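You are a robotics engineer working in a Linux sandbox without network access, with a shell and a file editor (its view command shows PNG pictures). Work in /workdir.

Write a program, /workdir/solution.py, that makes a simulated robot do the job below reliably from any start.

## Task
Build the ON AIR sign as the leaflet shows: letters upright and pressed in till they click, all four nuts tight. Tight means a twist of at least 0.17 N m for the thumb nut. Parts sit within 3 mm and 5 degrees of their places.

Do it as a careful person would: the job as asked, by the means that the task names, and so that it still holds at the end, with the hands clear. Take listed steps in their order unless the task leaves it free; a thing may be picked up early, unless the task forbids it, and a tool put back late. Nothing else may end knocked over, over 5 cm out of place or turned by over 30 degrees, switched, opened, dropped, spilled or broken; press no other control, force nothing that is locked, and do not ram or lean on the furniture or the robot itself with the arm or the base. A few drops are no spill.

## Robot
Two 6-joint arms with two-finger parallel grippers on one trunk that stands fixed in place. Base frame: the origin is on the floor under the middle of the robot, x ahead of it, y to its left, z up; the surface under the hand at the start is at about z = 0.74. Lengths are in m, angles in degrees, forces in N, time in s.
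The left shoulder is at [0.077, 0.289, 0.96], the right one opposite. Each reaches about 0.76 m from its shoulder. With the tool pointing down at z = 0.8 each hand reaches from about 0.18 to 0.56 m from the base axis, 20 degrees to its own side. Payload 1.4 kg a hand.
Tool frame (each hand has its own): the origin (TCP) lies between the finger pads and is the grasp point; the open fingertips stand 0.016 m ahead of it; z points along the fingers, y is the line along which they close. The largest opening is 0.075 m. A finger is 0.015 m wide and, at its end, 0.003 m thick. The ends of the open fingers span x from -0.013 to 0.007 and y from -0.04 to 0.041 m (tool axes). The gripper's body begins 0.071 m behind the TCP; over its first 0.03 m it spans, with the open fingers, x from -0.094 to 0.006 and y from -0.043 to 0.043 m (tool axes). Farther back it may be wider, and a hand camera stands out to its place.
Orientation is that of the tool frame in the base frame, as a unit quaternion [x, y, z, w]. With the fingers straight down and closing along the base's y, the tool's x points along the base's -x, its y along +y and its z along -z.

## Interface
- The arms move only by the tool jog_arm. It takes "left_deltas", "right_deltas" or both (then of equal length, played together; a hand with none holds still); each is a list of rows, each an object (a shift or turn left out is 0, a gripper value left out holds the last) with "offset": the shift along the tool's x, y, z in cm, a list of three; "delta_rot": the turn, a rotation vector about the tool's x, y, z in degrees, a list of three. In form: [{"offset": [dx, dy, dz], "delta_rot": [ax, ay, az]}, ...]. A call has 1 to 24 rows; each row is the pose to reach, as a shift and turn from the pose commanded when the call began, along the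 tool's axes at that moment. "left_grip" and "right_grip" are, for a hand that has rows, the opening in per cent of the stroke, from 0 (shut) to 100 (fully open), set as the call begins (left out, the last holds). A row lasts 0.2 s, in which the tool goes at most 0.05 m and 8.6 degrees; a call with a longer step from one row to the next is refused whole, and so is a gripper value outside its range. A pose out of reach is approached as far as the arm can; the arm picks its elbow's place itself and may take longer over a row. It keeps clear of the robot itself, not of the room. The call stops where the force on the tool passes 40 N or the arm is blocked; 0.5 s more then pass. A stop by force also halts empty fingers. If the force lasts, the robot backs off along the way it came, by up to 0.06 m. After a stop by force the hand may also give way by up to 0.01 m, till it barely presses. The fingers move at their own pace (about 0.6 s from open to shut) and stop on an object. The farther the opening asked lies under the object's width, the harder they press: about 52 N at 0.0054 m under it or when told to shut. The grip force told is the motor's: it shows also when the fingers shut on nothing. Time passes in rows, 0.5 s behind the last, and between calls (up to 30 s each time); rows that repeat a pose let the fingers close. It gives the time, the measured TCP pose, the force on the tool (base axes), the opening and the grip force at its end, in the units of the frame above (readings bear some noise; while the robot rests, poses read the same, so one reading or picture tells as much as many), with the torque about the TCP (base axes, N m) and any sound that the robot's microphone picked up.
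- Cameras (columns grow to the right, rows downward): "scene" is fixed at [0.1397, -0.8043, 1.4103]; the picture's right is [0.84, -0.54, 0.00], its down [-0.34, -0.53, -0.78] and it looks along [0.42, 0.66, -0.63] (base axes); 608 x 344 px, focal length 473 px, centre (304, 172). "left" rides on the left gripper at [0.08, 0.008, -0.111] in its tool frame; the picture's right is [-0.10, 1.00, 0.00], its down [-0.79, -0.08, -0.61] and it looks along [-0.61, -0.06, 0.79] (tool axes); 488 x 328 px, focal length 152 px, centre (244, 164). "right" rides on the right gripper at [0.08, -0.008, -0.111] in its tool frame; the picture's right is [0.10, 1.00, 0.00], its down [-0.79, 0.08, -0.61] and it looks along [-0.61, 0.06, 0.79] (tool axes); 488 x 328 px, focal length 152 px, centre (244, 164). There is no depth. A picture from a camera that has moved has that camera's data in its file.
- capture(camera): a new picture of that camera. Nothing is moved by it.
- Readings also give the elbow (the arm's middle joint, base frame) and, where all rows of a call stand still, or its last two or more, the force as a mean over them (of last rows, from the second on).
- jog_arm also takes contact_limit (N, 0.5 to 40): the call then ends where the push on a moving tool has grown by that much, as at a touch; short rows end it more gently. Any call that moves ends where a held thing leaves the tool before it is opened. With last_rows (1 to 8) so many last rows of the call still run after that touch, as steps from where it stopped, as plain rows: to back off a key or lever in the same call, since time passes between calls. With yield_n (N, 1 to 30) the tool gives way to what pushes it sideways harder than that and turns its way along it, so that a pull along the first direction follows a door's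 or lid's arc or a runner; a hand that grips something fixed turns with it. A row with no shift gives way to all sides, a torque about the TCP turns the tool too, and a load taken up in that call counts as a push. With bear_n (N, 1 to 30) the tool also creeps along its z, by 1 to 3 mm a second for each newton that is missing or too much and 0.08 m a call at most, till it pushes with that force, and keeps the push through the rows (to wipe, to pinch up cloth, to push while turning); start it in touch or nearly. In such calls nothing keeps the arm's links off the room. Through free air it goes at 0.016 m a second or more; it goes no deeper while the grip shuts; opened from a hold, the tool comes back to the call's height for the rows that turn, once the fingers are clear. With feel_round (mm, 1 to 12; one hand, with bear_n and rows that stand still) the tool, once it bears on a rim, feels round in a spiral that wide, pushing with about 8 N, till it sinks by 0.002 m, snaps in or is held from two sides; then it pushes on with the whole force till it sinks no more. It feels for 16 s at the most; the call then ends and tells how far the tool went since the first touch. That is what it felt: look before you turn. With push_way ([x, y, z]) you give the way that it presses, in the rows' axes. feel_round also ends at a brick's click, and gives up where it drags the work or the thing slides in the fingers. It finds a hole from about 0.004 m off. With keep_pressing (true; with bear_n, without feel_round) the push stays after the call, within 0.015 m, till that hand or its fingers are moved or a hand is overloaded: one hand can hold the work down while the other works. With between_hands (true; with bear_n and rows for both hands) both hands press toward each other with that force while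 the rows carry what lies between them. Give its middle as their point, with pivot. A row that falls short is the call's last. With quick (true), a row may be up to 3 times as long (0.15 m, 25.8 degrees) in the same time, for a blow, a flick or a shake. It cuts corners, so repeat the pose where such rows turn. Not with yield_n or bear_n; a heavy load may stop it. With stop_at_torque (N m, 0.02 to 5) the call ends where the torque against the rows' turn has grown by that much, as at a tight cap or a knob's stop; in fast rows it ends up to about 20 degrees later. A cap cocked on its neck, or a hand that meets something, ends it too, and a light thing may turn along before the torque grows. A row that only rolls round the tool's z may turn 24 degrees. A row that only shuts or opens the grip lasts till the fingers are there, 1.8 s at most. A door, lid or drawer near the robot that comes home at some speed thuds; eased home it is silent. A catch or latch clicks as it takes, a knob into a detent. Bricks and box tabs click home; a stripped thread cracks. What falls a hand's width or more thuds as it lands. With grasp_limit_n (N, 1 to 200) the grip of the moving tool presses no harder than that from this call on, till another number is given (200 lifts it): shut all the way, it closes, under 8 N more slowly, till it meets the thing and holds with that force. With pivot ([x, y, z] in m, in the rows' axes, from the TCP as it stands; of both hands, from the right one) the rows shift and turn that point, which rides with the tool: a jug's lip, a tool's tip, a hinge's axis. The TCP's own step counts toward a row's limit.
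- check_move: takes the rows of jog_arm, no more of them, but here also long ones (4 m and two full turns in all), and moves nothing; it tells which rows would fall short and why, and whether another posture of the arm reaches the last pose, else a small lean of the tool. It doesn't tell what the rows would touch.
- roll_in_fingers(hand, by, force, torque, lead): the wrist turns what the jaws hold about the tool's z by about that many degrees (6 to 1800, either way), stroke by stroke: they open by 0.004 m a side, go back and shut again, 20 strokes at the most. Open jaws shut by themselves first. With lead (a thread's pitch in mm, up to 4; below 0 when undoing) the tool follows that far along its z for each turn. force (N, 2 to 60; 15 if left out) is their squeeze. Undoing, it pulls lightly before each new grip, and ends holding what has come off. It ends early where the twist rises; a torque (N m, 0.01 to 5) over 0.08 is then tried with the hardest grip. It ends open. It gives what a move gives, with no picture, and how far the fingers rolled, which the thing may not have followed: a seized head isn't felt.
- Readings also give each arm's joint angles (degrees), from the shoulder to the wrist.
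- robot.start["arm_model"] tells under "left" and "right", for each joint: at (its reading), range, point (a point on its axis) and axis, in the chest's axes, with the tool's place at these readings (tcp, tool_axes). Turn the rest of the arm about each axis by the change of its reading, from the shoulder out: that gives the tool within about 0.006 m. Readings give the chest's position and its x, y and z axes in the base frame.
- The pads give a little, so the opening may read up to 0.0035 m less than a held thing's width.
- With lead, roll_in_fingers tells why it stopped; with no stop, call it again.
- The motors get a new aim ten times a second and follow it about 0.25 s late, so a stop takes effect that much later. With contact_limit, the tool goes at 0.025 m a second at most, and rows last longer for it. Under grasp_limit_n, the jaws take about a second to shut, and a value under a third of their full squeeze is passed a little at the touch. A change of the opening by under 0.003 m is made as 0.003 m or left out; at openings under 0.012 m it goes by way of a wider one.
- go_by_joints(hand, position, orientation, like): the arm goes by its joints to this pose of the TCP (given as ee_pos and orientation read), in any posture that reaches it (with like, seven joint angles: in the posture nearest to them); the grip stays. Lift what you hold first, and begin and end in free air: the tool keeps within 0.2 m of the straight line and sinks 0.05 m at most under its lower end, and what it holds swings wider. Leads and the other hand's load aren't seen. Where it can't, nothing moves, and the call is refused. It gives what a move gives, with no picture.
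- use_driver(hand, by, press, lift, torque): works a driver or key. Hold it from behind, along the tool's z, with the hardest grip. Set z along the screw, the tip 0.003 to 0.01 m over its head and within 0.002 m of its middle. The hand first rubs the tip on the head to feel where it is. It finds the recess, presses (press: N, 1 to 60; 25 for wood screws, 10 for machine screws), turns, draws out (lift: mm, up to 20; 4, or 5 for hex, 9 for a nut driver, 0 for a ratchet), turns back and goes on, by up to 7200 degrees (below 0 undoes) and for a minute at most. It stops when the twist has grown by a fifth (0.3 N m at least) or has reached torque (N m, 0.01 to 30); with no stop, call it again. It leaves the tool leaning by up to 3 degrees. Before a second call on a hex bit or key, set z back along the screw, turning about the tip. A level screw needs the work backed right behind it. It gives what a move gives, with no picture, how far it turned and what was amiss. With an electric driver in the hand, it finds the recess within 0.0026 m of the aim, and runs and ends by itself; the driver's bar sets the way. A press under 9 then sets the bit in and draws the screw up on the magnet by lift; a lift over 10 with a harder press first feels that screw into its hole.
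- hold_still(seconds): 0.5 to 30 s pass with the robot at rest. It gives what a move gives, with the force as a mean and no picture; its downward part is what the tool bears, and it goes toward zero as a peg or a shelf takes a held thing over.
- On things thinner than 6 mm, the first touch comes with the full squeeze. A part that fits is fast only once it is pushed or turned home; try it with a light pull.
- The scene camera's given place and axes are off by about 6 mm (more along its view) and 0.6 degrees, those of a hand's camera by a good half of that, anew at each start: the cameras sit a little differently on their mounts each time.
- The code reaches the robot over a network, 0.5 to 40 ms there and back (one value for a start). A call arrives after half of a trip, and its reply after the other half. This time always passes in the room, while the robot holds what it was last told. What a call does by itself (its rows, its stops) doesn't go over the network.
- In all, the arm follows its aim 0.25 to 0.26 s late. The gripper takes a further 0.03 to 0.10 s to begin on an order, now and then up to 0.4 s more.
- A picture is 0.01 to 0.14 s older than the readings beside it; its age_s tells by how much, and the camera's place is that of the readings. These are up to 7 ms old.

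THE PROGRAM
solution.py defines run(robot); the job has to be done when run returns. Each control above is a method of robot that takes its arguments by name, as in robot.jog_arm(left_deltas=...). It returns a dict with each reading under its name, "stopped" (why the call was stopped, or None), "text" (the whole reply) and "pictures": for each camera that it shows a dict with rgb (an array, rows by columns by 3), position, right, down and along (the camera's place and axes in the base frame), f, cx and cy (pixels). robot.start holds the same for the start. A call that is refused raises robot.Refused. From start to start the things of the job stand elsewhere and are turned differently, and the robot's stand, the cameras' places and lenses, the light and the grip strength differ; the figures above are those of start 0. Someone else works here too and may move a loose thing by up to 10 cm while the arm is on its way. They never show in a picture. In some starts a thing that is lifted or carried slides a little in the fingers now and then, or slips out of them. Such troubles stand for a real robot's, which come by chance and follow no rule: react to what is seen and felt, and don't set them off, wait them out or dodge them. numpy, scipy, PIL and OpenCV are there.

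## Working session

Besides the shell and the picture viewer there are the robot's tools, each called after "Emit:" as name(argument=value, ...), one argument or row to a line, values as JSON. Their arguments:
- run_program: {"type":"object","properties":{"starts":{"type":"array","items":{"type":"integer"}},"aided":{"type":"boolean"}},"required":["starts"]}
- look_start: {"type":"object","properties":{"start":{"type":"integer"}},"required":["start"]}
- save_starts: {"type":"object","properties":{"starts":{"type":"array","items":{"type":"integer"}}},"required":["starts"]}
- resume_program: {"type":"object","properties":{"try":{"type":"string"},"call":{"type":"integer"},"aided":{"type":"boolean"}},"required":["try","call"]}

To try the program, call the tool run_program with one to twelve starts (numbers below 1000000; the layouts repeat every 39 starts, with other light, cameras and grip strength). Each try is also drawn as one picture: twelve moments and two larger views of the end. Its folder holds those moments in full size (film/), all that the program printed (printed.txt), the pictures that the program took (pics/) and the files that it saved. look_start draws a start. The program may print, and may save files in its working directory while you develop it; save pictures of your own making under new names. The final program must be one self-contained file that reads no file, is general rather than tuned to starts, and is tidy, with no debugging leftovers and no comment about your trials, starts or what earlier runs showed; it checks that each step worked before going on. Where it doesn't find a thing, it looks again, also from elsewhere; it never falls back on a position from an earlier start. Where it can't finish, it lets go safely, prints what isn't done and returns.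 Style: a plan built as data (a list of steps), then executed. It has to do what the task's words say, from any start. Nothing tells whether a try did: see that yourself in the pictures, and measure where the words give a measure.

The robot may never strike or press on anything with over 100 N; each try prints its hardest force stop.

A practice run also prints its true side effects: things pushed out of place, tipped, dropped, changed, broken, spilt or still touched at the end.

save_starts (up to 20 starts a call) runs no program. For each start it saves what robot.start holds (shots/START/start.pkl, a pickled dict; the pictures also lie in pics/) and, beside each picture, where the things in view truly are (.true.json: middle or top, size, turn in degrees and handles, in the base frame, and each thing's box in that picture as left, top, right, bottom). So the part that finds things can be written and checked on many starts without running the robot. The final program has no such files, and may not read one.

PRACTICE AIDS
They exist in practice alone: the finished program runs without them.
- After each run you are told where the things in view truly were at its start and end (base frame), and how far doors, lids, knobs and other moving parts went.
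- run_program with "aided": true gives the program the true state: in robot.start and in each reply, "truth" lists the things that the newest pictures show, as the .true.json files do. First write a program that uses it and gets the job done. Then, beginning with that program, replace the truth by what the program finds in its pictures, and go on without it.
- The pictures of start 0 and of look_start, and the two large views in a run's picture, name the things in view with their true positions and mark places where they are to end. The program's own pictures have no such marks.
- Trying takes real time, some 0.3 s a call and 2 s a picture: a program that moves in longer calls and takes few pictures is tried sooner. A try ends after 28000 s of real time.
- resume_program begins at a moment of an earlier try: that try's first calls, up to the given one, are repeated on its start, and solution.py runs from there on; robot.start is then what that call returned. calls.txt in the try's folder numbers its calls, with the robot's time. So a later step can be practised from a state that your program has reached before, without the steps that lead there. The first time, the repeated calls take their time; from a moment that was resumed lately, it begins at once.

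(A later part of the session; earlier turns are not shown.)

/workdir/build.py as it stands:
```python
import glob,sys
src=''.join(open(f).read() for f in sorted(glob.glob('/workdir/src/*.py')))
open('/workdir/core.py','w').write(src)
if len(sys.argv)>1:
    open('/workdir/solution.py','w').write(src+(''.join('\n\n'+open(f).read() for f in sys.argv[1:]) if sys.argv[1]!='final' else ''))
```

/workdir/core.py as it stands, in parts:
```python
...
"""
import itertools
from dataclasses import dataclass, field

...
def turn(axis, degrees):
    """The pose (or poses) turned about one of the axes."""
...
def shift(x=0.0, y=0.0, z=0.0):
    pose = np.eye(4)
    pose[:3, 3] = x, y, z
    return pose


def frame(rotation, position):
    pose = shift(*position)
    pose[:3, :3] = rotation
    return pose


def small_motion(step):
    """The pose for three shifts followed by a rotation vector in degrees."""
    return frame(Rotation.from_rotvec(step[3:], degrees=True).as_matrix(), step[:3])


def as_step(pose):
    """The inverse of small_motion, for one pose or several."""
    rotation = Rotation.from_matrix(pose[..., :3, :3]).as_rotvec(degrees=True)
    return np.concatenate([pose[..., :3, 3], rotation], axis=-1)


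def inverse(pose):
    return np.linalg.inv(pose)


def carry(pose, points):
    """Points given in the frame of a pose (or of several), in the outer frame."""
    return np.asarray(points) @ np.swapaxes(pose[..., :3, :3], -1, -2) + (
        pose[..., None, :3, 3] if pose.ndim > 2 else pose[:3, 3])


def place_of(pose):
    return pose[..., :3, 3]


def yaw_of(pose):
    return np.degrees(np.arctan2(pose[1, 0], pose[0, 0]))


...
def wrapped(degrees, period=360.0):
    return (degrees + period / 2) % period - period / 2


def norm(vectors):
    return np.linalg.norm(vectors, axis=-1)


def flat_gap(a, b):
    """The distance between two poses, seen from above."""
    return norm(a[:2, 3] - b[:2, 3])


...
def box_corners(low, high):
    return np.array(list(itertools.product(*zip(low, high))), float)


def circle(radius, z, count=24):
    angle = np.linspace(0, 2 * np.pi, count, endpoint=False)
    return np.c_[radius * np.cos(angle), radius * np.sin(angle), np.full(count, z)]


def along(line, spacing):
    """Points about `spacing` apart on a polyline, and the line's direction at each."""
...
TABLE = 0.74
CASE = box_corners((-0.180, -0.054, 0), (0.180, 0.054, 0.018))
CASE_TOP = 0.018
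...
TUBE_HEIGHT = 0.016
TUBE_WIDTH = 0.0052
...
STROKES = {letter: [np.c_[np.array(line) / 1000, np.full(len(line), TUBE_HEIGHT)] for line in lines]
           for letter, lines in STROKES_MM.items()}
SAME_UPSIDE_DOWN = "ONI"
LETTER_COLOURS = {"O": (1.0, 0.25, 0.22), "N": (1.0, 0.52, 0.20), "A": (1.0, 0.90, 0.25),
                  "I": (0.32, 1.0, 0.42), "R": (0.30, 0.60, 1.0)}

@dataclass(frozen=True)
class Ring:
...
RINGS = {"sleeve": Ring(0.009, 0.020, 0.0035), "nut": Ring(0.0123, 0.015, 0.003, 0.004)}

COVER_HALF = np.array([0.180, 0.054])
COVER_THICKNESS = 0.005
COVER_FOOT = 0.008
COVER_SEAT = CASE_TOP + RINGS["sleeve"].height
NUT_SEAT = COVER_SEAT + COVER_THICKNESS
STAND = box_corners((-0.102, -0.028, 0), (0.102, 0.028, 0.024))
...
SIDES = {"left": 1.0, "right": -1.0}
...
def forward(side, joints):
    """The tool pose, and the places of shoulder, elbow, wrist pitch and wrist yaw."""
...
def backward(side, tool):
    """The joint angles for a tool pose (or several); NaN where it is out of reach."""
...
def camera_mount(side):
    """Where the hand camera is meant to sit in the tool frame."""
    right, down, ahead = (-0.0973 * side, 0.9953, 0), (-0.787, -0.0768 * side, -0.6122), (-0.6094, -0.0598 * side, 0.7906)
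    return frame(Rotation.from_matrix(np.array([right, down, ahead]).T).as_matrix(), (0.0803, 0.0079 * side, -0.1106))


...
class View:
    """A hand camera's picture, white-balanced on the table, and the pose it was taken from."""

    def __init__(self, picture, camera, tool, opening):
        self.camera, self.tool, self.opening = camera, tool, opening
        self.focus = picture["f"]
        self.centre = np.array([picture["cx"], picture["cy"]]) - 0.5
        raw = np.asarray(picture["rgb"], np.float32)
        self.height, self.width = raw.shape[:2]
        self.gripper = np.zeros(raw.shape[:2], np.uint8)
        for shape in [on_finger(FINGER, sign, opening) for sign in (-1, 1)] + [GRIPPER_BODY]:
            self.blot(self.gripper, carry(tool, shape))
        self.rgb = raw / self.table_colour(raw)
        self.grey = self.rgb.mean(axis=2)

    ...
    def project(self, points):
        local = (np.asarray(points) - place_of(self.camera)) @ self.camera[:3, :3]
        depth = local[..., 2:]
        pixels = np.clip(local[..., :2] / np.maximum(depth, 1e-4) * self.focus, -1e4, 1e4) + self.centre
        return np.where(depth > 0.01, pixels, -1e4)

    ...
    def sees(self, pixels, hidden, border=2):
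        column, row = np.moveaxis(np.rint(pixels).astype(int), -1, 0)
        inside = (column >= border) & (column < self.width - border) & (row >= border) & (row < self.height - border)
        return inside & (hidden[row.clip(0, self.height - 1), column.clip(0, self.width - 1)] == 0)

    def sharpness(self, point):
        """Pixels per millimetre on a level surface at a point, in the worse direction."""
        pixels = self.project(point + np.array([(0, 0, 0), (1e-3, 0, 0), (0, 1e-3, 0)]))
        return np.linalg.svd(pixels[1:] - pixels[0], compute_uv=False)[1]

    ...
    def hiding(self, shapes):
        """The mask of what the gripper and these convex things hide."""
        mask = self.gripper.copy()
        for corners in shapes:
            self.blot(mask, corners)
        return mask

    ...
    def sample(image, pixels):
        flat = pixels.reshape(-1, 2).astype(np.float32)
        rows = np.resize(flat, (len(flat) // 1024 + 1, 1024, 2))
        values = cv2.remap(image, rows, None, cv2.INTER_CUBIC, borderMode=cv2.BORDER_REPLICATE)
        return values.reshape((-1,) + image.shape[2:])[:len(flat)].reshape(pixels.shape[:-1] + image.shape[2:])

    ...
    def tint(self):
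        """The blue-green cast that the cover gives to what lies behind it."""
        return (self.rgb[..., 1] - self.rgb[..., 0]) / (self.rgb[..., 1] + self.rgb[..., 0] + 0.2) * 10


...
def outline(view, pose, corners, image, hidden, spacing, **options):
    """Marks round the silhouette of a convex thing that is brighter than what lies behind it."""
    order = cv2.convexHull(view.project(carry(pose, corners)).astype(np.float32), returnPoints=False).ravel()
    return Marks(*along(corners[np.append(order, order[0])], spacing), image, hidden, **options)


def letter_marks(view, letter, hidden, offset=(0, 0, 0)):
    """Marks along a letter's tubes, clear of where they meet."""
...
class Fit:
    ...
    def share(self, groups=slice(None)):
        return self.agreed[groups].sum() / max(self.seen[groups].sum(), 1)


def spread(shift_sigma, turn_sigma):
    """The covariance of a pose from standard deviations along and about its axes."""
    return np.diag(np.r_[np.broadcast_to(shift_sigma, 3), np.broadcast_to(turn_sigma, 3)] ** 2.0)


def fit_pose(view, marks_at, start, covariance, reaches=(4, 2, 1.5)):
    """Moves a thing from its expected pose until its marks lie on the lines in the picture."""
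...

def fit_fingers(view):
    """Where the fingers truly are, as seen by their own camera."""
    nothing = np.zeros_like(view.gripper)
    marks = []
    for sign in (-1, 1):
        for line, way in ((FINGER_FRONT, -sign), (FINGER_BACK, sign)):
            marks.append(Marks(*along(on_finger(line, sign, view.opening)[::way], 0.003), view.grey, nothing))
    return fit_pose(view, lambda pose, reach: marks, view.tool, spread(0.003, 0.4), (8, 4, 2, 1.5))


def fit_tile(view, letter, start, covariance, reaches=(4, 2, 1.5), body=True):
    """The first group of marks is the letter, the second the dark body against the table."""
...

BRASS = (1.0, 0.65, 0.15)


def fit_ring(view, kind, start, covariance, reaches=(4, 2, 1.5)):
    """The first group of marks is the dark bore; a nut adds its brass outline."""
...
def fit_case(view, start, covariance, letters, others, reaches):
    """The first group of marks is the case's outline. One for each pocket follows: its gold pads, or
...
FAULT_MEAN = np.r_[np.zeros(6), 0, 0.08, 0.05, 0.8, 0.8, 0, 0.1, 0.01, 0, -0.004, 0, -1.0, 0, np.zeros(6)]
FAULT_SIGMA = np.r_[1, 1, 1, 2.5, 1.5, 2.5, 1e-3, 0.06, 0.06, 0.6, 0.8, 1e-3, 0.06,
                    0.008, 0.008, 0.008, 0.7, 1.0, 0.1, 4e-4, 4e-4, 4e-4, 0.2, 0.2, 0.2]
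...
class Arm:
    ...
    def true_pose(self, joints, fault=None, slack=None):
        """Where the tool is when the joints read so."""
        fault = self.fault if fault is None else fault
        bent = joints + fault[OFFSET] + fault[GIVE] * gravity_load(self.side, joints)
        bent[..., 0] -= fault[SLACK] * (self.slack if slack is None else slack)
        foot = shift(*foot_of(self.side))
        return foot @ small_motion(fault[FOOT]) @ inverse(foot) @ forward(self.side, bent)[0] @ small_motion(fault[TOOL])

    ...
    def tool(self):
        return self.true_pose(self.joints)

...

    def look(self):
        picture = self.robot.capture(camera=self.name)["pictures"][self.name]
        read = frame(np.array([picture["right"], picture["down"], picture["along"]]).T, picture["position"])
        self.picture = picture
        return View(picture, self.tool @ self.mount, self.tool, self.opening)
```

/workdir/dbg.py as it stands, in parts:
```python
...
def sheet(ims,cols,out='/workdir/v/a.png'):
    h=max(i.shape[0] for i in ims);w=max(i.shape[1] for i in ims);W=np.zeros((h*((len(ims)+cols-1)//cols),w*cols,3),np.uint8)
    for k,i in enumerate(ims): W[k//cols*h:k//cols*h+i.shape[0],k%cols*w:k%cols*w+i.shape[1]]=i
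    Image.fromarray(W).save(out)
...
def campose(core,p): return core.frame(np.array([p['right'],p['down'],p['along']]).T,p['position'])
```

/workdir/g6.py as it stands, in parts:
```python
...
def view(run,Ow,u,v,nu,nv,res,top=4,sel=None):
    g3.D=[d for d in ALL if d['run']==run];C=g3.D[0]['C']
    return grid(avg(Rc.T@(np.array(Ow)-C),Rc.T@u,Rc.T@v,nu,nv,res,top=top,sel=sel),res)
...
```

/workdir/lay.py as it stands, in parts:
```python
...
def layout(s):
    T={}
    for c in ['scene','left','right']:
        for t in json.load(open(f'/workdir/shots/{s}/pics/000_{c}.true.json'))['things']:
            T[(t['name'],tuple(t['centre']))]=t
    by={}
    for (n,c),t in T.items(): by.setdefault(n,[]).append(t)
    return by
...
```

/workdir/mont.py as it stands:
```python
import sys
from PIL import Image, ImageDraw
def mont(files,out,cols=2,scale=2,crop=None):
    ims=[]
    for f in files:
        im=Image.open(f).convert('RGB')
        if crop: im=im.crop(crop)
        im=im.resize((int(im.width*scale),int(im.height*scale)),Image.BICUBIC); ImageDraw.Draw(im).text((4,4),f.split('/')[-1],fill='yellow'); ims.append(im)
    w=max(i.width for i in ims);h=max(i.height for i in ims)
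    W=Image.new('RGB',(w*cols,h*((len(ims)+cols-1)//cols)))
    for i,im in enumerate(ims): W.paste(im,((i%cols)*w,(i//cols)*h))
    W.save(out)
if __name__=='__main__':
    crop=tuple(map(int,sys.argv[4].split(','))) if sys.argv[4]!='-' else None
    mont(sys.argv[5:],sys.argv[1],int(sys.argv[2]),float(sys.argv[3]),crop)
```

Emit:
run_program(
  starts=[12],
)

```text
start 12: the program ran to its end; ended at 200 s after 210 calls; force stops 0; side effects: none; picture: runs/015_start12/film.png
truly, at the start (base frame, m): sign case middle [0.371, -0.068, 0.768], turned 88.0 degrees; spacer sleeve middle [0.463, -0.325, 0.75], turned -172.0 degrees; spacer sleeve middle [0.307, -0.3, 0.75], turned -87.0 degrees; spacer sleeve middle [0.239, -0.229, 0.75], turned -99.0 degrees; spacer sleeve middle [0.438, -0.402, 0.75], turned 150.0 degrees; clear cover middle [0.515, -0.098, 0.802], turned -97.0 degrees; red letter tile middle [0.354, 0.322, 0.749], turned -82.0 degrees; orange letter tile middle [0.49, 0.29, 0.749], turned -71.0 degrees; yellow letter tile middle [0.577, 0.143, 0.749], turned -179.0 degrees; green letter tile middle [0.271, 0.185, 0.749], turned -136.0 degrees; blue letter tile middle [0.398, 0.179, 0.749], turned -131.0 degrees; thumb nut middle [0.299, -0.412, 0.747], turned 66.0 degrees; thumb nut middle [0.227, -0.176, 0.747], turned 7.0 degrees; thumb nut middle [0.24, -0.276, 0.747], turned -127.0 degrees; thumb nut middle [0.357, -0.462, 0.747], turned -31.0 degrees; cover stand middle [0.515, -0.098, 0.752], turned -97.0 degrees
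truly, at the end (base frame, m): sign case middle [0.371, -0.068, 0.768], turned 88.0 degrees; spacer sleeve middle [0.463, -0.325, 0.75], turned -172.0 degrees; spacer sleeve middle [0.307, -0.3, 0.75], turned -87.0 degrees; spacer sleeve middle [0.239, -0.229, 0.75], turned -99.0 degrees; spacer sleeve middle [0.438, -0.402, 0.75], turned 150.0 degrees; clear cover middle [0.515, -0.098, 0.802], turned -97.0 degrees; red letter tile middle [0.354, 0.322, 0.749], turned -82.0 degrees; orange letter tile middle [0.49, 0.29, 0.749], turned -71.0 degrees; yellow letter tile middle [0.577, 0.143, 0.749], turned -179.0 degrees; green letter tile middle [0.271, 0.185, 0.749], turned -136.0 degrees; blue letter tile middle [0.398, 0.179, 0.749], turned -131.0 degrees; thumb nut middle [0.299, -0.412, 0.747], turned 66.0 degrees; thumb nut middle [0.227, -0.176, 0.747], turned 7.0 degrees; thumb nut middle [0.24, -0.276, 0.747], turned -127.0 degrees; thumb nut middle [0.357, -0.462, 0.747], turned -31.0 degrees; parts bin middle [0.74, 0.48, 0.802], turned -90.0 degrees
A rms lat [1.1 1.9 1.3 1.8 1.1 1.5 1.6] z [1.8 1.2 1.4 1.5 1.6 1.6 2. ] rot [0.4 0.4 0.3 0.4 0.3 0.4 0.3] P(lat<.5) 0.18 best [0.6 0.6 0.2 0.3 0.6 0.  0.2 0.3 0.5 0.5]
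B rms lat [1.4 2.1 1.5 1.2 1.2 0.7 1.1] z [1.6 2.7 2.1 0.9 1.2 1.5 1.5] rot [0.2 0.5 0.4 0.3 0.3 0.3 0.3] P(lat<.5) 0.22 best [0.3 0.2 0.5 0.7 0.4 0.4 0.4 0.9 0.2 0.4]
C rms lat [1.3 1.9 1.1 1.3 1.5 1.4 1.3] z [1.5 3.2 1.1 1.2 1.2 0.8 0.9] rot [0.2 0.5 0.3 0.3 0.3 0.3 0.3] P(lat<.5) 0.07 best [0.6 1.2 0.5 0.3 0.7 0.7 0.3 0.1 0.5 0.3]
```

```bash
cd /workdir
python3 - <<'E'
s=open('src/b_vision.py').read()
s+='''

class Plan:
    """A view redrawn from above on a level plane; rows run along x and columns along y."""

    def __init__(self, view, z, cell, low=(0.12, -0.72), high=(0.88, 0.72)):
        self.view, self.z, self.cell, self.low = view, z, cell, np.array(low)
        x, y = np.meshgrid(*(np.arange(a, b, cell, np.float32) for a, b in zip(low, high)), indexing="ij")
        self.pixels = view.project(np.stack([x, y, np.full_like(x, z)], axis=-1)).astype(np.float32)
        self.seen = view.sees(self.pixels, view.gripper)

    def draw(self, image):
        return cv2.remap(image, self.pixels, None, cv2.INTER_LINEAR, borderMode=cv2.BORDER_REPLICATE)

    def pose(self, index, yaw=0.0):
        """The pose on the table under a cell."""
        return shift(*(self.low + self.cell * np.array(index)), TABLE) @ turn(Z, yaw)


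def stencil(reach, cell, yaw=0.0):
    """The cells of a square round a thing's middle, as x and y in the thing's turned frame."""
    steps = np.arange(-round(reach / cell), round(reach / cell) + 1) * cell
    x, y = np.meshgrid(steps, steps, indexing="ij")
    c, s = np.cos(np.radians(yaw)), np.sin(np.radians(yaw))
    return c * x + s * y, c * y - s * x


def mean_under(image, mask):
    """The mean of an image under a mask, for every place of the mask."""
    return cv2.filter2D(image, -1, (mask / mask.sum()).astype(np.float32), borderType=cv2.BORDER_CONSTANT)


def find_case(view, doubt):
    """Searches a picture for the case, a dark oblong with bright table round it. `doubt` is how far
    the camera's pose may be off, as a share of its worst."""
    plan = Plan(view, TABLE + CASE_TOP / 2, 0.006)
    dark = (np.clip((0.55 - plan.draw(view.grey)) / 0.15, -1, 1) * plan.seen).astype(np.float32)
    guesses = []
    for yaw, scale in itertools.product(range(0, 180, 5), (1 - 0.12 * doubt, 1, 1 + 0.12 * doubt)):
        x, y = stencil(0.24, plan.cell, yaw)
        outside = np.maximum(np.abs(x) - CASE[-1, 0] * scale, np.abs(y) - CASE[-1, 1] * scale)
        score = mean_under(dark, outside < 0) - mean_under(dark, (outside > 0.006) & (outside < 0.03))
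        index = np.unravel_index(score.argmax(), score.shape)
        guesses.append((score.max(), plan.pose(index, yaw)))
    pose = max(guesses, key=lambda guess: guess[0])[1]
    covariance = spread((0.02, 0.02, 0.001 + 0.03 * doubt), (0.3 + 4 * doubt, 0.3 + 4 * doubt, 5))
    fits = [fit_case(view, pose @ turn(Z, flip), covariance, "", [], (12, 8, 5, 3, 2, 1.5)) for flip in (0, 180)]
    worse, better = sorted(fits, key=lambda fit: fit.agreed[1:].sum())
    return better if better.agreed[1:].sum() >= max(14, worse.agreed[1:].sum() + 6) and better.share() > 0.6 else None
'''
open('src/b_vision.py','w').write(s)
s=open('src/c_arm.py').read()
s=s[:s.index('    def look(self):')]
s+='''    def picture(self):
        picture = self.robot.capture(camera=self.name)["pictures"][self.name]
        camera = frame(np.array([picture["right"], picture["down"], picture["along"]]).T, picture["position"])
        return View(picture, self.tool @ self.mount, self.tool, self.opening)


class Calibration:
    """A Kalman filter over both arms' faults and the case's x, y and yaw, fed with views of the case."""
    JITTER = spread(3e-4, 0.07)

    def __init__(self, arms):
        self.arms = arms
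        self.state = np.r_[np.tile(FAULT_MEAN, len(arms)), np.zeros(3)]
        self.covariance = np.diag(np.r_[np.tile(FAULT_SIGMA, len(arms)), 1, 1, 100] ** 2)
        self.probes = np.r_[np.tile(FAULT_SIGMA, len(arms)), 1e-3, 1e-3, 0.1] * 0.01

    @staticmethod
    def case_at(state):
        return shift(*state[-3:-1], TABLE) @ turn(Z, state[-1])

    @property
    def case(self):
        return self.case_at(self.state)

    def fault_of(self, arm, state):
        return state[:-3].reshape(len(self.arms), -1)[self.arms.index(arm)]

    def loosen_case(self, distance, degrees, pose=None):
        """Allows for the case having been moved, to about a pose if one is given."""
        self.covariance[-3:, -3:] += np.diag([distance, distance, degrees]) ** 2
        if pose is not None:
            self.state[-3:] = *place_of(pose)[:2], yaw_of(pose)

    def predict(self, arm, state):
        """The case in the tool's frame, its slopes by the state, and its scatter from the arm's jitter."""
        def seen(at):
            return inverse(arm.true_pose(arm.joints, self.fault_of(arm, at))) @ self.case_at(at)

        case = seen(state)
        slopes = as_step(inverse(case) @ np.array([seen(state + probe) for probe in np.diag(self.probes)])).T / self.probes
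        lever = as_step(inverse(case) @ np.array([small_motion(step) for step in 1e-4 * np.eye(6)]) @ case).T / 1e-4
        return case, slopes, lever @ self.JITTER @ lever.T

    def doubt(self, arm):
        """The covariance of the case's pose in the arm's next view."""
        _, slopes, jitter = self.predict(arm, self.state)
        return slopes @ self.covariance @ slopes.T + jitter

    def update(self, arm, view, fit):
        """Learns from the case as fitted in a view, and brings the view's pose up to date."""
        measured, state = inverse(view.tool) @ fit.pose, self.state
        for _ in range(3):
            case, slopes, jitter = self.predict(arm, state)
            scatter = slopes @ self.covariance @ slopes.T + jitter + 2 * inverse(fit.information + 1e-3 * np.eye(6))
            gain = self.covariance @ slopes.T @ inverse(scatter)
            state = self.state + gain @ (as_step(inverse(case) @ measured) + slopes @ (state - self.state))
        self.state, self.covariance = state, self.covariance - gain @ scatter @ gain.T
        for each in self.arms:
            each.fault = self.fault_of(each, state)
        view.tool, view.camera = arm.tool, arm.tool @ arm.mount
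        return view.tool @ measured
'''
s=s.replace('''        camera = frame(np.array([picture["right"], picture["down"], picture["along"]]).T, picture["position"])
''','''        camera = frame(np.array([picture["right"], picture["down"], picture["along"]]).T, picture["position"])
        self.joints, self.lead = self.steady(camera @ inverse(camera_mount(self.side)))
''').replace('''        self.joints, self.lead = self.steady(camera @ inverse(camera_mount(self.side)))
''','''        joints = backward(self.side, camera @ inverse(camera_mount(self.side)))
        self.joints, self.lead = joints, self.lead + self.joints - joints
''')
open('src/c_arm.py','w').write(s)
E
python3 build.py; cat > t2.py <<'E'
import core;from core import *;from dbg import *
import lay,time
show=spy(core);ims=[];D={h:[] for h in SIDES}
t=time.time()
for s in range(40):
    st=pickle.load(open(f'shots/{s}/start.pkl','rb'));c=lay.layout(s)['sign case'][0]
    class R: start=st
    o=[]
    for h in SIDES:
        a=Arm(R,h);D[h].append(as_step(inverse(camera_mount(a.side))@inverse(forward(a.side,a.joints)[0])@campose(core,st['pictures'][h])))
        v=View(st['pictures'][h],a.tool@a.mount,a.tool,a.opening);f=find_case(v,1)
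        o.append('%s none'%h if f is None else '%s %3.0f %3.0f %3.0f yaw %4.0f %s/%s'%(h,*(1000*(place_of(f.pose)-[*c['centre'][:2],TABLE])),wrapped(yaw_of(f.pose)-c['yaw']),f.agreed[1:].sum(),f.seen[1:].sum()))
    print(s,' | '.join(o))
print(time.time()-t)
for h in SIDES: print(np.mean(D[h],0)*[1e3,1e3,1e3,1,1,1],np.std(D[h],0)*[1e3,1e3,1e3,1,1,1])
E
python3 t2.py
```

```text
0 left none | right  14   5   7 yaw   -2 28/28
1 left  11 -15   6 yaw   -0 40/40 | right  19  -2  -3 yaw   -1 40/40
2 left  20 -18   9 yaw    0 40/40 | right  14  10   4 yaw    0 40/40
3 left none | right none
4 left  -0  -3   6 yaw   -2 40/40 | right  -3  -3 -16 yaw    3 40/40
5 left  22   5  -4 yaw    3 38/38 | right  35  -1   4 yaw   -1 40/40
6 left none | right  28   8   9 yaw   -1 28/28
7 left  16  11  -5 yaw    3 38/38 | right  34  11  18 yaw   -1 40/40
8 left none | right   0  -1  -2 yaw    4 39/39
9 left   1  -5  -2 yaw    1 32/32 | right   1   0  -7 yaw    2 35/35
10 left   4 -13   5 yaw   -1 40/40 | right   6  15  -6 yaw    3 30/30
11 left  15  32  -5 yaw    5 40/40 | right  28  17  14 yaw   -2 40/40
12 left  29  -9   2 yaw    2 40/40 | right   4  -6  -3 yaw    1 40/40
13 left none | right  -4  -3 -16 yaw    2 29/29
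14 left none | right -13  -9 -30 yaw    5 38/38
15 left  -8   5  -8 yaw   -1 40/40 | right  10  -2  -4 yaw    1 34/34
16 left  13   3   2 yaw    1 38/38 | right   5   5  -8 yaw   -3 38/38
17 left none | right  47   3  34 yaw   -2 40/40
18 left none | right   6  -1   3 yaw   -1 40/40
19 left  28  -5  10 yaw    2 33/33 | right  -7   4  -7 yaw    1 39/40
20 left none | right none
21 left none | right none
22 left -13   4 -12 yaw   -3 40/40 | right  20   2   1 yaw   -2 39/39
23 left none | right  17  -0 -13 yaw   -0 40/40
24 left   3   7  -6 yaw    1 40/40 | right  -9 -11 -16 yaw    2 36/36
25 left  35  -5   2 yaw    3 39/40 | right none
26 left none | right none
27 left  23   8  -7 yaw    2 40/40 | right   5  -2  -3 yaw    2 40/40
28 left  22  -9  23 yaw    4 25/25 | right -17  16  -3 yaw    3 40/40
29 left  -2   9 -16 yaw   -2 40/40 | right   5 -17 -16 yaw    1 40/40
30 left   4   6  -9 yaw   -1 32/32 | right none
31 left  12 -19   6 yaw    0 40/40 | right   7  -2  -3 yaw   -0 40/40
32 left  29  -4  -5 yaw    4 40/40 | right   2  -2  -1 yaw    1 40/40
33 left none | right  17   1  -5 yaw    0 39/40
34 left  17 -13   6 yaw   -1 40/40 | right -14  -4  -1 yaw    4 40/40
35 left  58 -13   8 yaw    5 40/40 | right  -2  13   2 yaw    1 40/40
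36 left   8  -7  -1 yaw    2 37/37 | right  21  -5   4 yaw   -3 40/40
37 left  24   8 -15 yaw    3 40/40 | right  11  -8 -18 yaw    4 30/30
38 left none | right none
39 left none | right none
37.35352396965027
[-0.05 -0.02 -0.23 -0.   -0.01 -0.  ] [0.23 0.2  0.16 0.07 0.08 0.06]
[-0.11 -0.05  0.25  0.    0.    0.01] [0.51 0.41 0.41 0.06 0.06 0.06]
```

```bash
cd /workdir && python3 - <<'E'
s=open('src/c_arm.py').read()
a=s.index('    def picture(self):');b=s.index('class Calibration')
s=s[:a]+'''    def picture(self):
        return self.aim_view(View(self.robot.capture(camera=self.name)["pictures"][self.name], self.tool @ self.mount,
                                  self.tool, self.opening, self.joints, self.slack))

    def aim_view(self, view):
        """Gives a view of this arm the pose that the calibration now tells."""
        view.tool = self.true_pose(view.joints, slack=view.slack)
        view.camera = view.tool @ self.mount
        return view

    def learn_mount(self, views):
        """Finds the camera's true place on the hand from the fingers in its pictures."""
        covariance = spread(0.003, 0.3)
        for view in views + views[:1]:
            fit = fit_fingers(self.aim_view(view), covariance + spread(3e-4, 0.01))
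            if fit.agreed.min() >= 8:
                self.mount = inverse(fit.pose) @ view.camera
                covariance = inverse(inverse(covariance) + fit.information)


'''+s[b:]
s=s.replace('''    def predict(self, arm, state):''','''    def predict(self, arm, view, state):''').replace('arm.true_pose(arm.joints, self.fault_of(arm, at))','arm.true_pose(view.joints, self.fault_of(arm, at), view.slack)')
s=s.replace('def doubt(self, arm):','def doubt(self, arm, view):').replace("in the arm's next view","in a view").replace('self.predict(arm, self.state)','self.predict(arm, view, self.state)').replace('self.predict(arm, state)','self.predict(arm, view, state)')
s=s.replace('''        view.tool, view.camera = arm.tool, arm.tool @ arm.mount
        return view.tool @ measured''','''        return arm.aim_view(view).tool @ measured''')
open('src/c_arm.py','w').write(s)
s=open('src/b_vision.py').read()
s=s.replace('''    def __init__(self, picture, camera, tool, opening):
        self.camera, self.tool, self.opening = camera, tool, opening
''','''    def __init__(self, picture, camera, tool, opening, joints=None, slack=0.0):
        self.camera, self.tool, self.opening, self.joints, self.slack = camera, tool, opening, joints, slack
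''').replace('def fit_fingers(view):','def fit_fingers(view, covariance):').replace('view.tool, spread(0.003, 0.4), (8, 4, 2, 1.5))','view.tool, covariance, (8, 4, 2, 1.5))')
open('src/b_vision.py','w').write(s)
E
python3 build.py; cat > mkshots.py <<'E'
import core;from core import *;from dbg import *
import lay
out=[]
for s in range(40):
    st=pickle.load(open(f'shots/{s}/start.pkl','rb'));c=lay.layout(s)['sign case'][0]
    class R: start=st
    for h in SIDES:
        a=Arm(R,h);v=View(st['pictures'][h],a.tool@a.mount,a.tool,a.opening,a.joints);a.learn_mount([v]);a.aim_view(v);f=find_case(v,1)
        if f is None: continue
        D=shift(*c['centre'][:2],TABLE)@turn(Z,c['yaw'])@inverse(f.pose)
        out.append((s,st['pictures'][h],D@v.camera,D@v.tool,v.opening))
pickle.dump(out,open('S.pkl','wb'))
E
python3 mkshots.py; cat > t3.py <<'E'
import core;from core import *;from dbg import *
import lay
S=pickle.load(open('S.pkl','rb'));ims=[];cols={k:[] for k in 'ONAIR'};NAMES=dict(zip('ONAIR',['red','orange','yellow','green','blue']))
for s,p,cam,tool,op in S:
    v=View(p,cam,tool,op);by=lay.layout(s)
    for t in by['spacer sleeve']:
        c=np.array([*t['centre'][:2],.76]);u=v.project(c)
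        if v.sees(u,v.gripper,10) and s%3==0 and len(ims)<72:
            im=cv2.resize(cv2.getRectSubPix((v.rgb*200).clip(0,255).astype(np.uint8),(28,28),tuple(u)),None,fx=5,fy=5,interpolation=cv2.INTER_CUBIC)
            cv2.putText(im,'%d %.2f'%(s,v.sharpness(c)),(2,12),0,.4,(255,255,0));ims.append(im)
    for k,n in NAMES.items():
        t=by[n+' letter tile'][0];P=shift(*t['centre'][:2],TABLE)@turn(Z,t['yaw']);u=v.project(carry(P,np.vstack([along(l,.003)[0] for l in STROKES[k]])))
        if v.sees(u,v.gripper,6).all() and v.sharpness(place_of(P))>.4:
            x0,y0=u.min(0).astype(int)-2;x1,y1=u.max(0).astype(int)+3;px=v.rgb[y0:y1,x0:x1].reshape(-1,3);ch=px.max(1)-px.min(1);cols[k].append(px[ch>np.percentile(ch,88)].mean(0))
for k,c in cols.items(): print(k,len(c),np.mean(c,0),np.std(c,0))
sheet(ims,12)
E
python3 t3.py
```

```text
O 9 [0.95 0.37 0.37] [0.06 0.04 0.04]
N 7 [1.05 0.65 0.35] [0.05 0.04 0.03]
A 7 [1.12 1.03 0.42] [0.06 0.05 0.02]
I 5 [0.43 0.87 0.52] [0.03 0.05 0.04]
R 13 [0.4  0.68 1.09] [0.03 0.05 0.08]
```

View /workdir/v/a.png

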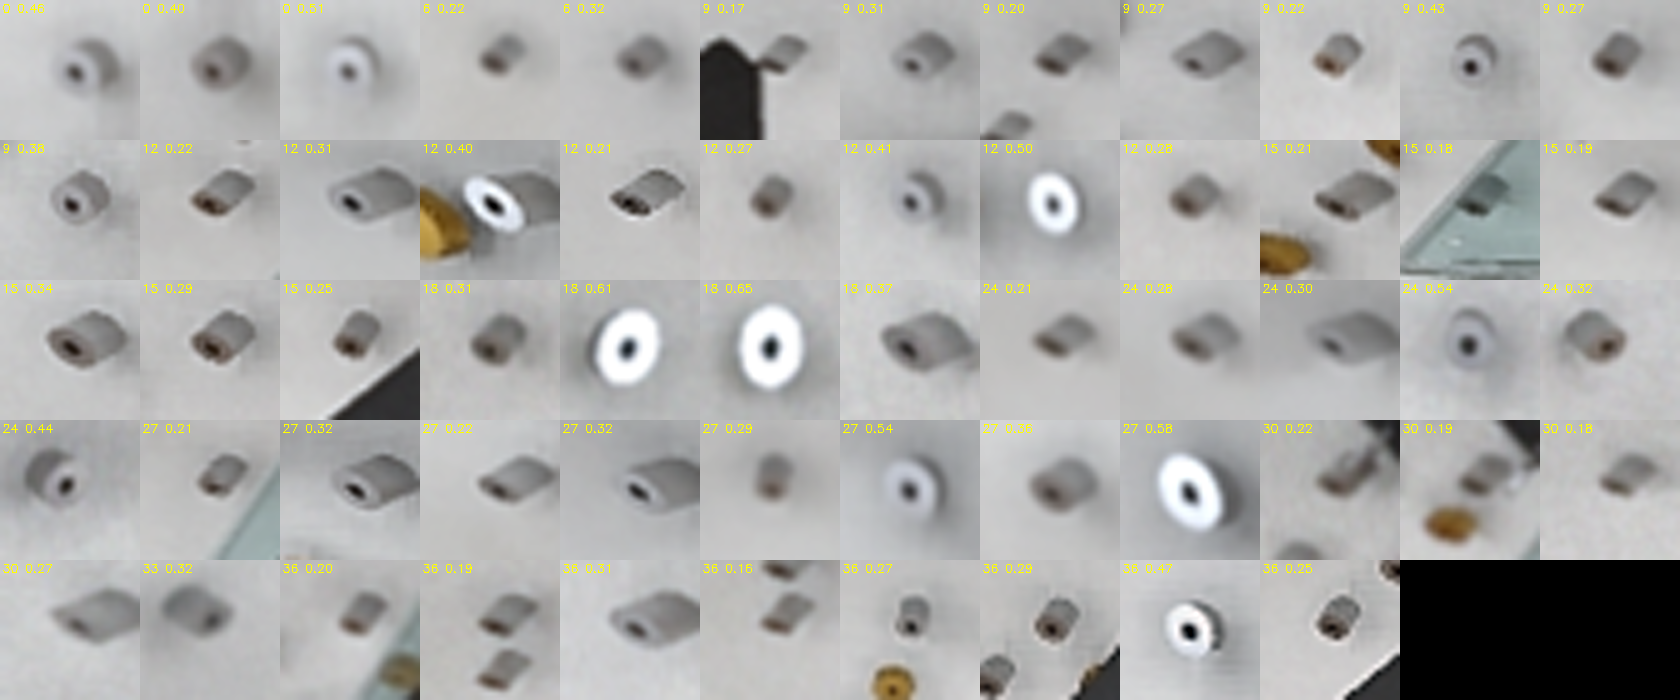

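```bash
cd /workdir && python3 - <<'E'
import lay,collections,numpy as np
C=collections.Counter();ex={}
for s in range(39):
    for n,v in lay.layout(s).items(): C[n]+=1;ex[n]=v[0]
for n in C: print(n,C[n],ex[n]['centre'],ex[n]['size'])
# in the case frame
P=[]
for s in range(39):
    by=lay.layout(s);c=by['sign case'][0]
    for n,v in by.items():
        if 'tile' in n or n in('thumb nut','spacer sleeve'):
            for t in v: P.append((t['centre'][0]-c['centre'][0],t['centre'][1]-c['centre'][1],s,n))
    b=by.get('parts bin')
    if b and s<12: print(s,np.round(np.array(b[0]['centre'][:2])-c['centre'][:2],2),end=' ')
print();print([(round(a,2),round(b,2),s,n[:4]) for a,b,s,n in sorted(P)[::-1][:22]])
print(min(p[0] for p in P),min(p[1] for p in P),max(p[1] for p in P))
E
python3 mont.py v/a.png 4 0.72 - $(for s in 1 6 10 13 17 21 24 25 26 32 35 36; do echo shots/$s/pics/000_scene.png; done)
```

```text
sign case 39 [0.455, -0.1, 0.768] [0.36, 0.108, 0.057]
spacer sleeve 39 [0.293, -0.053, 0.75] [0.018, 0.018, 0.02]
clear cover 39 [0.609, -0.097, 0.802] [0.36, 0.108, 0.005]
red letter tile 39 [0.418, 0.171, 0.749] [0.042, 0.052, 0.019]
orange letter tile 39 [0.659, 0.21, 0.749] [0.042, 0.052, 0.019]
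yellow letter tile 39 [0.332, 0.183, 0.749] [0.042, 0.052, 0.019]
green letter tile 39 [0.501, 0.264, 0.749] [0.042, 0.052, 0.019]
blue letter tile 39 [0.313, -0.149, 0.749] [0.042, 0.052, 0.019]
thumb nut 39 [0.398, -0.39, 0.747] [0.025, 0.025, 0.015]
cover stand 35 [0.609, -0.097, 0.752] [0.204, 0.056, 0.024]

[(0.32, 0.12, 10, 'yell'), (0.31, -0.22, 1, 'spac'), (0.28, 0.21, 24, 'yell'), (0.28, 0.05, 22, 'oran'), (0.27, -0.24, 35, 'thum'), (0.26, 0.33, 11, 'gree'), (0.26, 0.2, 7, 'yell'), (0.26, -0.36, 31, 'thum'), (0.26, 0.22, 30, 'blue'), (0.25, 0.07, 25, 'yell'), (0.25, -0.35, 34, 'thum'), (0.25, -0.07, 6, 'thum'), (0.24, -0.18, 25, 'spac'), (0.24, 0.11, 24, 'oran'), (0.24, -0.12, 6, 'spac'), (0.24, 0.16, 34, 'red '), (0.24, -0.17, 4, 'thum'), (0.24, 0.27, 15, 'oran'), (0.23, -0.08, 0, 'thum'), (0.23, -0.26, 11, 'thum'), (0.23, -0.12, 11, 'spac'), (0.22, 0.31, 29, 'blue')]
-0.203 -0.514 0.503
```

View /workdir/v/a.png

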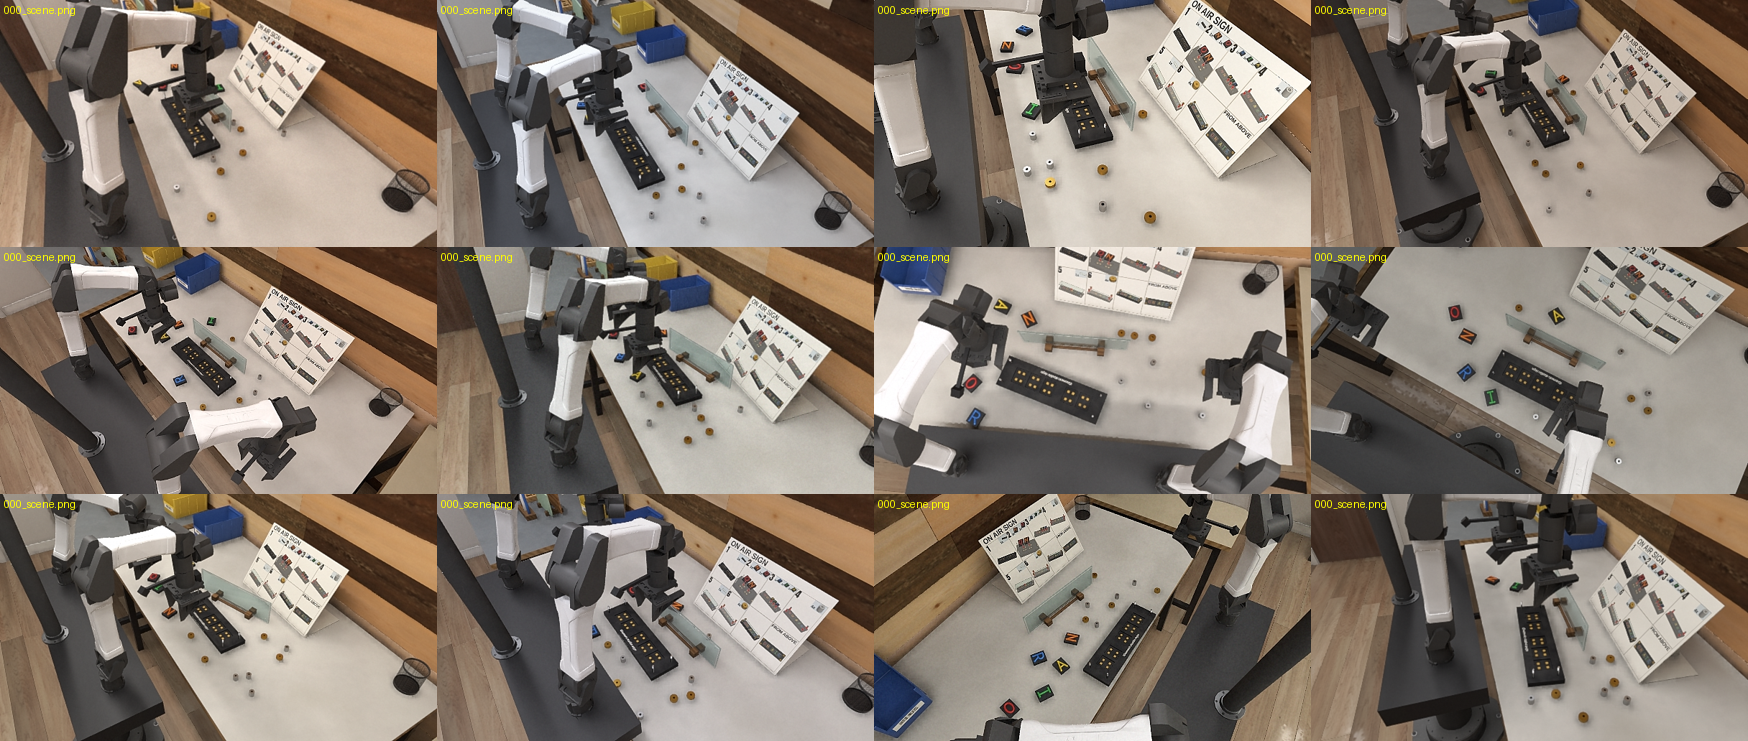

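```bash
cd /workdir && python3 - <<'E'
s=open('src/a_geometry.py').read()
a=s.index('LETTER_COLOURS =');b=s.index('@dataclass(frozen=True)')
s=s[:a]+'''LETTER_COLOURS = {"O": (0.95, 0.37, 0.37), "N": (1.05, 0.65, 0.35), "A": (1.12, 1.03, 0.42),
                  "I": (0.43, 0.87, 0.52), "R": (0.40, 0.68, 1.09)}
BRASS = (1.0, 0.65, 0.15)


'''+s[b:]
s=s.replace('''COVER_HALF = np.array([0.180, 0.054])
COVER_THICKNESS = 0.005
COVER_FOOT = 0.008
''','''COVER_THICKNESS = 0.005
COVER = box_corners((-0.180, -0.054, -COVER_THICKNESS / 2), (0.180, 0.054, COVER_THICKNESS / 2))
COVER_IN_STAND = shift(z=0.062) @ turn(X, 90)
''').replace('import itertools\n','import functools\nimport itertools\n')
open('src/a_geometry.py','w').write(s)
s=open('src/b_vision.py').read()
s=s.replace('''BRASS = (1.0, 0.65, 0.15)


''','')
s+='''

def hue_of(rgb):
    red, green, blue = np.moveaxis(np.asarray(rgb), -1, 0)
    return np.degrees(np.arctan2(np.sqrt(3) * (green - blue), 2 * red - green - blue))


def peaks(score, least, spacing, most):
    """The cells of the highest local maxima."""
    top = (score > least) & (score >= cv2.dilate(score, np.ones((2 * spacing + 1,) * 2, np.uint8)))
    return np.argwhere(top)[np.argsort(-score[top])[:most]]


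@functools.lru_cache(None)
def letter_stencil(letter, cell, yaw):
    x, y = stencil(0.024, cell, yaw)
    strokes = np.vstack([along(line, 0.001)[0] for line in STROKES[letter]])
    gap = np.hypot(x[..., None] - strokes[:, 0], y[..., None] - strokes[:, 1]).min(axis=-1)
    return np.exp(-0.5 * (gap / (0.55 * TUBE_WIDTH)) ** 2).astype(np.float32)


def find_tiles(view, letters, free):
    """The tiles of these letters that lie on the table where `free` allows, as (letter, pose) pairs."""
    plan, found = Plan(view, TABLE + TUBE_HEIGHT, 0.002), []
    rgb, disc = plan.draw(view.rgb), np.hypot(*stencil(0.024, plan.cell)) < 0.024
    hue, vivid = hue_of(rgb), plan.seen & (np.ptp(rgb, axis=2) > 0.16)
    dark = mean_under((rgb.min(axis=2) < 0.42).astype(np.float32), disc)
    for letter in letters:
        own = vivid & (np.abs(wrapped(hue - hue_of(LETTER_COLOURS[letter]))) < (40 if letter in "IR" else 16))
        share = cv2.GaussianBlur(mean_under(own.astype(np.float32), disc), (0, 0), 2)
        around = mean_under(own.astype(np.float32), np.abs(np.hypot(*stencil(0.05, plan.cell)) - 0.042) < 0.007)
        colour = np.pad(plan.draw(view.colour(LETTER_COLOURS[letter])), 20)
        for row, column in peaks((share - 2 * around) * (dark > 0.25), 0.08, 12, 4):
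            if not free(plan.pose((row, column))):
                continue
            matches = np.array([cv2.matchTemplate(colour[row + 3:row + 38, column + 3:column + 38],
                                                  letter_stencil(letter, plan.cell, yaw), cv2.TM_CCOEFF_NORMED)
                                for yaw in range(0, 360, 10)])
            turns, down, across = np.unravel_index(matches.argmax(), matches.shape)
            if matches.max() > 0.62:
                guess = plan.pose((row + down - 5, column + across - 5), 10 * turns)
                fit = fit_tile(view, letter, guess, spread((0.004, 0.004, 0.001), (0.3, 0.3, 8)), (2.5, 2, 1.5))
                if fit.agreed[0] >= 0.55 * len(letter_marks(view, letter, None).points) and fit.agreed[1] >= 8:
                    found.append((letter, fit.pose))
                    break
    return found


def ring_colours(view, kind, pose):
    """The colours at a standing ring's bore, top and wall and on the table round it; None if it is hidden."""
    ring = RINGS[kind]
    toward = (place_of(view.camera) - place_of(pose))[:2]
    rim = circle(ring.radius, (ring.waist + ring.height) / 2)
    places = [circle(0.0005, ring.height, 3), circle((ring.radius + ring.bore) / 2 + 0.0005, ring.height, 12),
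              rim[rim[:, :2] @ toward > 0.6 * ring.radius * norm(toward)], circle(ring.radius + 0.019, ring.height / 2)]
    pixels = [view.project(carry(pose, points)) for points in places]
    pixels = [part[view.sees(part, view.gripper)] for part in pixels]
    if any(len(part) < 0.5 * len(points) for part, points in zip(pixels, places)):
        return None
    colours = [view.sample(view.rgb, part) for part in pixels]
    colours[3] = colours[3][np.argsort(colours[3].min(axis=1))[len(colours[3]) // 4:]]
    return [np.median(part, axis=0) for part in colours]


def is_ring(view, kind, pose):
    colours = ring_colours(view, kind, pose)
    if colours is None:
        return False
    bore, top, wall, table = colours
    if table.min() < 0.5 or np.ptp(table) > 0.2 * table.max():
        return False
    bore, top, wall = bore / table, top / table, wall / table
    sharpness = view.sharpness(place_of(pose))
    holed = bore.max() < top.max() * (0.97 if sharpness < 0.45 else 0.8)
    if kind == "nut":
        return holed and top[2] < 0.6 * top[0] and 24 < hue_of(top) < 58 and np.ptp(top) > 0.2
    return holed and top[2] > 0.68 * top[0] and top.mean() > 0.4 and bore.mean() < 0.68 and (
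        np.ptp(wall) < 0.13 and wall.mean() > 0.42 and (wall.mean() < 0.88 or bore.mean() < 0.5))


def find_rings(view, kind, free):
    """The rings of a kind that stand on the table where `free` allows, as (kind, pose) pairs."""
    ring, found = RINGS[kind], []
    plan = Plan(view, TABLE + ring.height, 0.0015)
    radius = np.hypot(*stencil(0.024, plan.cell))
    if kind == "nut":
        brass = plan.draw(view.colour(BRASS)).clip(0, 0.5)
        score = mean_under(brass, (radius > ring.bore) & (radius < ring.radius)) - mean_under(brass, radius > 0.018)
    else:
        light = plan.draw(view.grey)
        score = np.min([mean_under(light, (np.abs(radius - 0.007) < 0.002) & (stencil(0.024, plan.cell, yaw)[0] > 0.004))
                        for yaw in range(0, 360, 60)], axis=0) - mean_under(light, radius < 0.002)
    for index in peaks(score * plan.seen, 0.1 if kind == "nut" else 0.035, 8, 60):
        guess = plan.pose(index)
        if free(guess) and view.sharpness(place_of(guess)) > 0.22 and ring_colours(view, kind, guess) is not None:
            pose = fit_ring(view, kind, guess, spread((0.002, 0.002, 1e-4), 0.01), (2, 1.5)).pose
            found += [(kind, pose)] * bool(is_ring(view, kind, pose))
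    return found


def fit_cover(view, start, covariance, others, reaches):
    """Fits the cover by its outline against the table."""
    shade, hidden = -view.rgb[..., 0], view.hiding(others)
    return fit_pose(view, lambda pose, reach: [outline(view, pose, COVER, shade, hidden, 0.008, contrast=0.07)],
                    start, covariance, reaches)


def find_stand(views):
    """The pose of the stand, from where the views agree on an upright sheet of the cover's tint."""
    layers = []
    for height in (0.025, 0.05, 0.075, 0.1, 0.135):
        plans = [Plan(view, TABLE + height, 0.005) for view in views]
        votes = sum(np.clip(plan.draw(plan.view.tint()) / 0.4, 0, 1) * plan.seen for plan in plans)
        layers.append((votes / (sum(plan.seen for plan in plans) + 0.5)).astype(np.float32))
    sheet, guesses = np.mean(layers[:-1], axis=0) + np.min(layers[:-1], axis=0) - layers[-1], []
    for yaw in range(0, 180, 3):
        x, y = np.abs(stencil(0.22, plans[0].cell, yaw))
        score = mean_under(sheet, (y < 0.004) & (x < 0.18)) - 0.4 * mean_under(sheet, (y < 0.004) & (np.abs(x - 0.2) < 0.02))
        guesses.append((score.max(), plans[0].pose(np.unravel_index(score.argmax(), score.shape), yaw)))
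    score, pose = max(guesses, key=lambda guess: guess[0])
    return pose if score > 0.35 else None
'''
open('src/b_vision.py','w').write(s)
E
python3 build.py; cat > t4.py <<'E'
import core;from core import *;from dbg import *
import lay,time,sys,collections
S=pickle.load(open(sys.argv[1] if len(sys.argv)>1 else 'S.pkl','rb'));NAMES=dict(zip('ONAIR',[c+' letter tile' for c in['red','orange','yellow','green','blue']]),nut='thumb nut',sleeve='spacer sleeve')
miss=[];false=[];E=collections.defaultdict(list);T=0
def crop(v,c,txt):
    im=cv2.resize(cv2.getRectSubPix((v.rgb*200).clip(0,255).astype(np.uint8),(46,46),tuple(v.project(c))),None,fx=3,fy=3,interpolation=cv2.INTER_CUBIC);cv2.putText(im,txt+' %.2f'%v.sharpness(c),(2,12),0,.4,(255,255,0));return im
for s,p,cam,tool,op in S:
    v=View(p,cam,tool,op);by=lay.layout(s%39);c=by['sign case'][0];C=shift(*c['centre'][:2],TABLE)@turn(Z,c['yaw'])
    free=lambda P:(abs(place_of(inverse(C)@P)[:2])>[.185,.059]).any()
    t=time.time();F=find_tiles(v,'ONAIR',free)+find_rings(v,'nut',free)+find_rings(v,'sleeve',free);T+=time.time()-t
    used=set()
    for k,n in NAMES.items():
        for t in by[n]:
            P=shift(*t['centre'][:2],TABLE)@turn(Z,t['yaw']);c=place_of(P)+[0,0,.017];sh=v.sharpness(c)
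            m=[i for i,(kk,Q) in enumerate(F) if kk==k and flat_gap(P,Q)<.02];used|=set(m)
            if m:
                Q=F[m[0]][1];E[k].append((flat_gap(P,Q)*1000,abs(wrapped(yaw_of(P)-yaw_of(Q),180 if k in 'ONI' else 360))*(len(k)==1),sh))
            elif sh>.3 and v.sees(v.project(c+circle(.02,0)),v.gripper).all(): miss.append(crop(v,c,'%d %s'%(s,k)))
    false+=[crop(v,place_of(Q)+[0,0,.017],'F%d %s'%(s,k)) for i,(k,Q) in enumerate(F) if i not in used]
for k,e in E.items(): e=np.array(e);print(k,len(e),'median',np.median(e,0),'max',e.max(0),'minsharp',e[:,2].min().round(2))
print(len(miss),len(false),T/len(S));sheet((miss+false)[:96],12)
E
python3 t4.py
```

```text
O 42 median [2.07 1.23 0.34] max [ 4.53 17.49  0.54] minsharp 0.17
N 32 median [1.86 0.96 0.29] max [5.78 7.34 0.59] minsharp 0.12
A 34 median [1.89 0.93 0.27] max [3.82 3.79 0.61] minsharp 0.12
I 42 median [2.32 0.91 0.29] max [7.17 4.24 0.61] minsharp 0.11
R 41 median [1.98 0.89 0.3 ] max [6.   4.15 0.59] minsharp 0.14
nut 115 median [3.46 0.   0.34] max [16.28  0.    0.64] minsharp 0.22
sleeve 140 median [2.21 0.   0.35] max [10.85  0.    0.67] minsharp 0.22
4 329 1.1364821634794537
```

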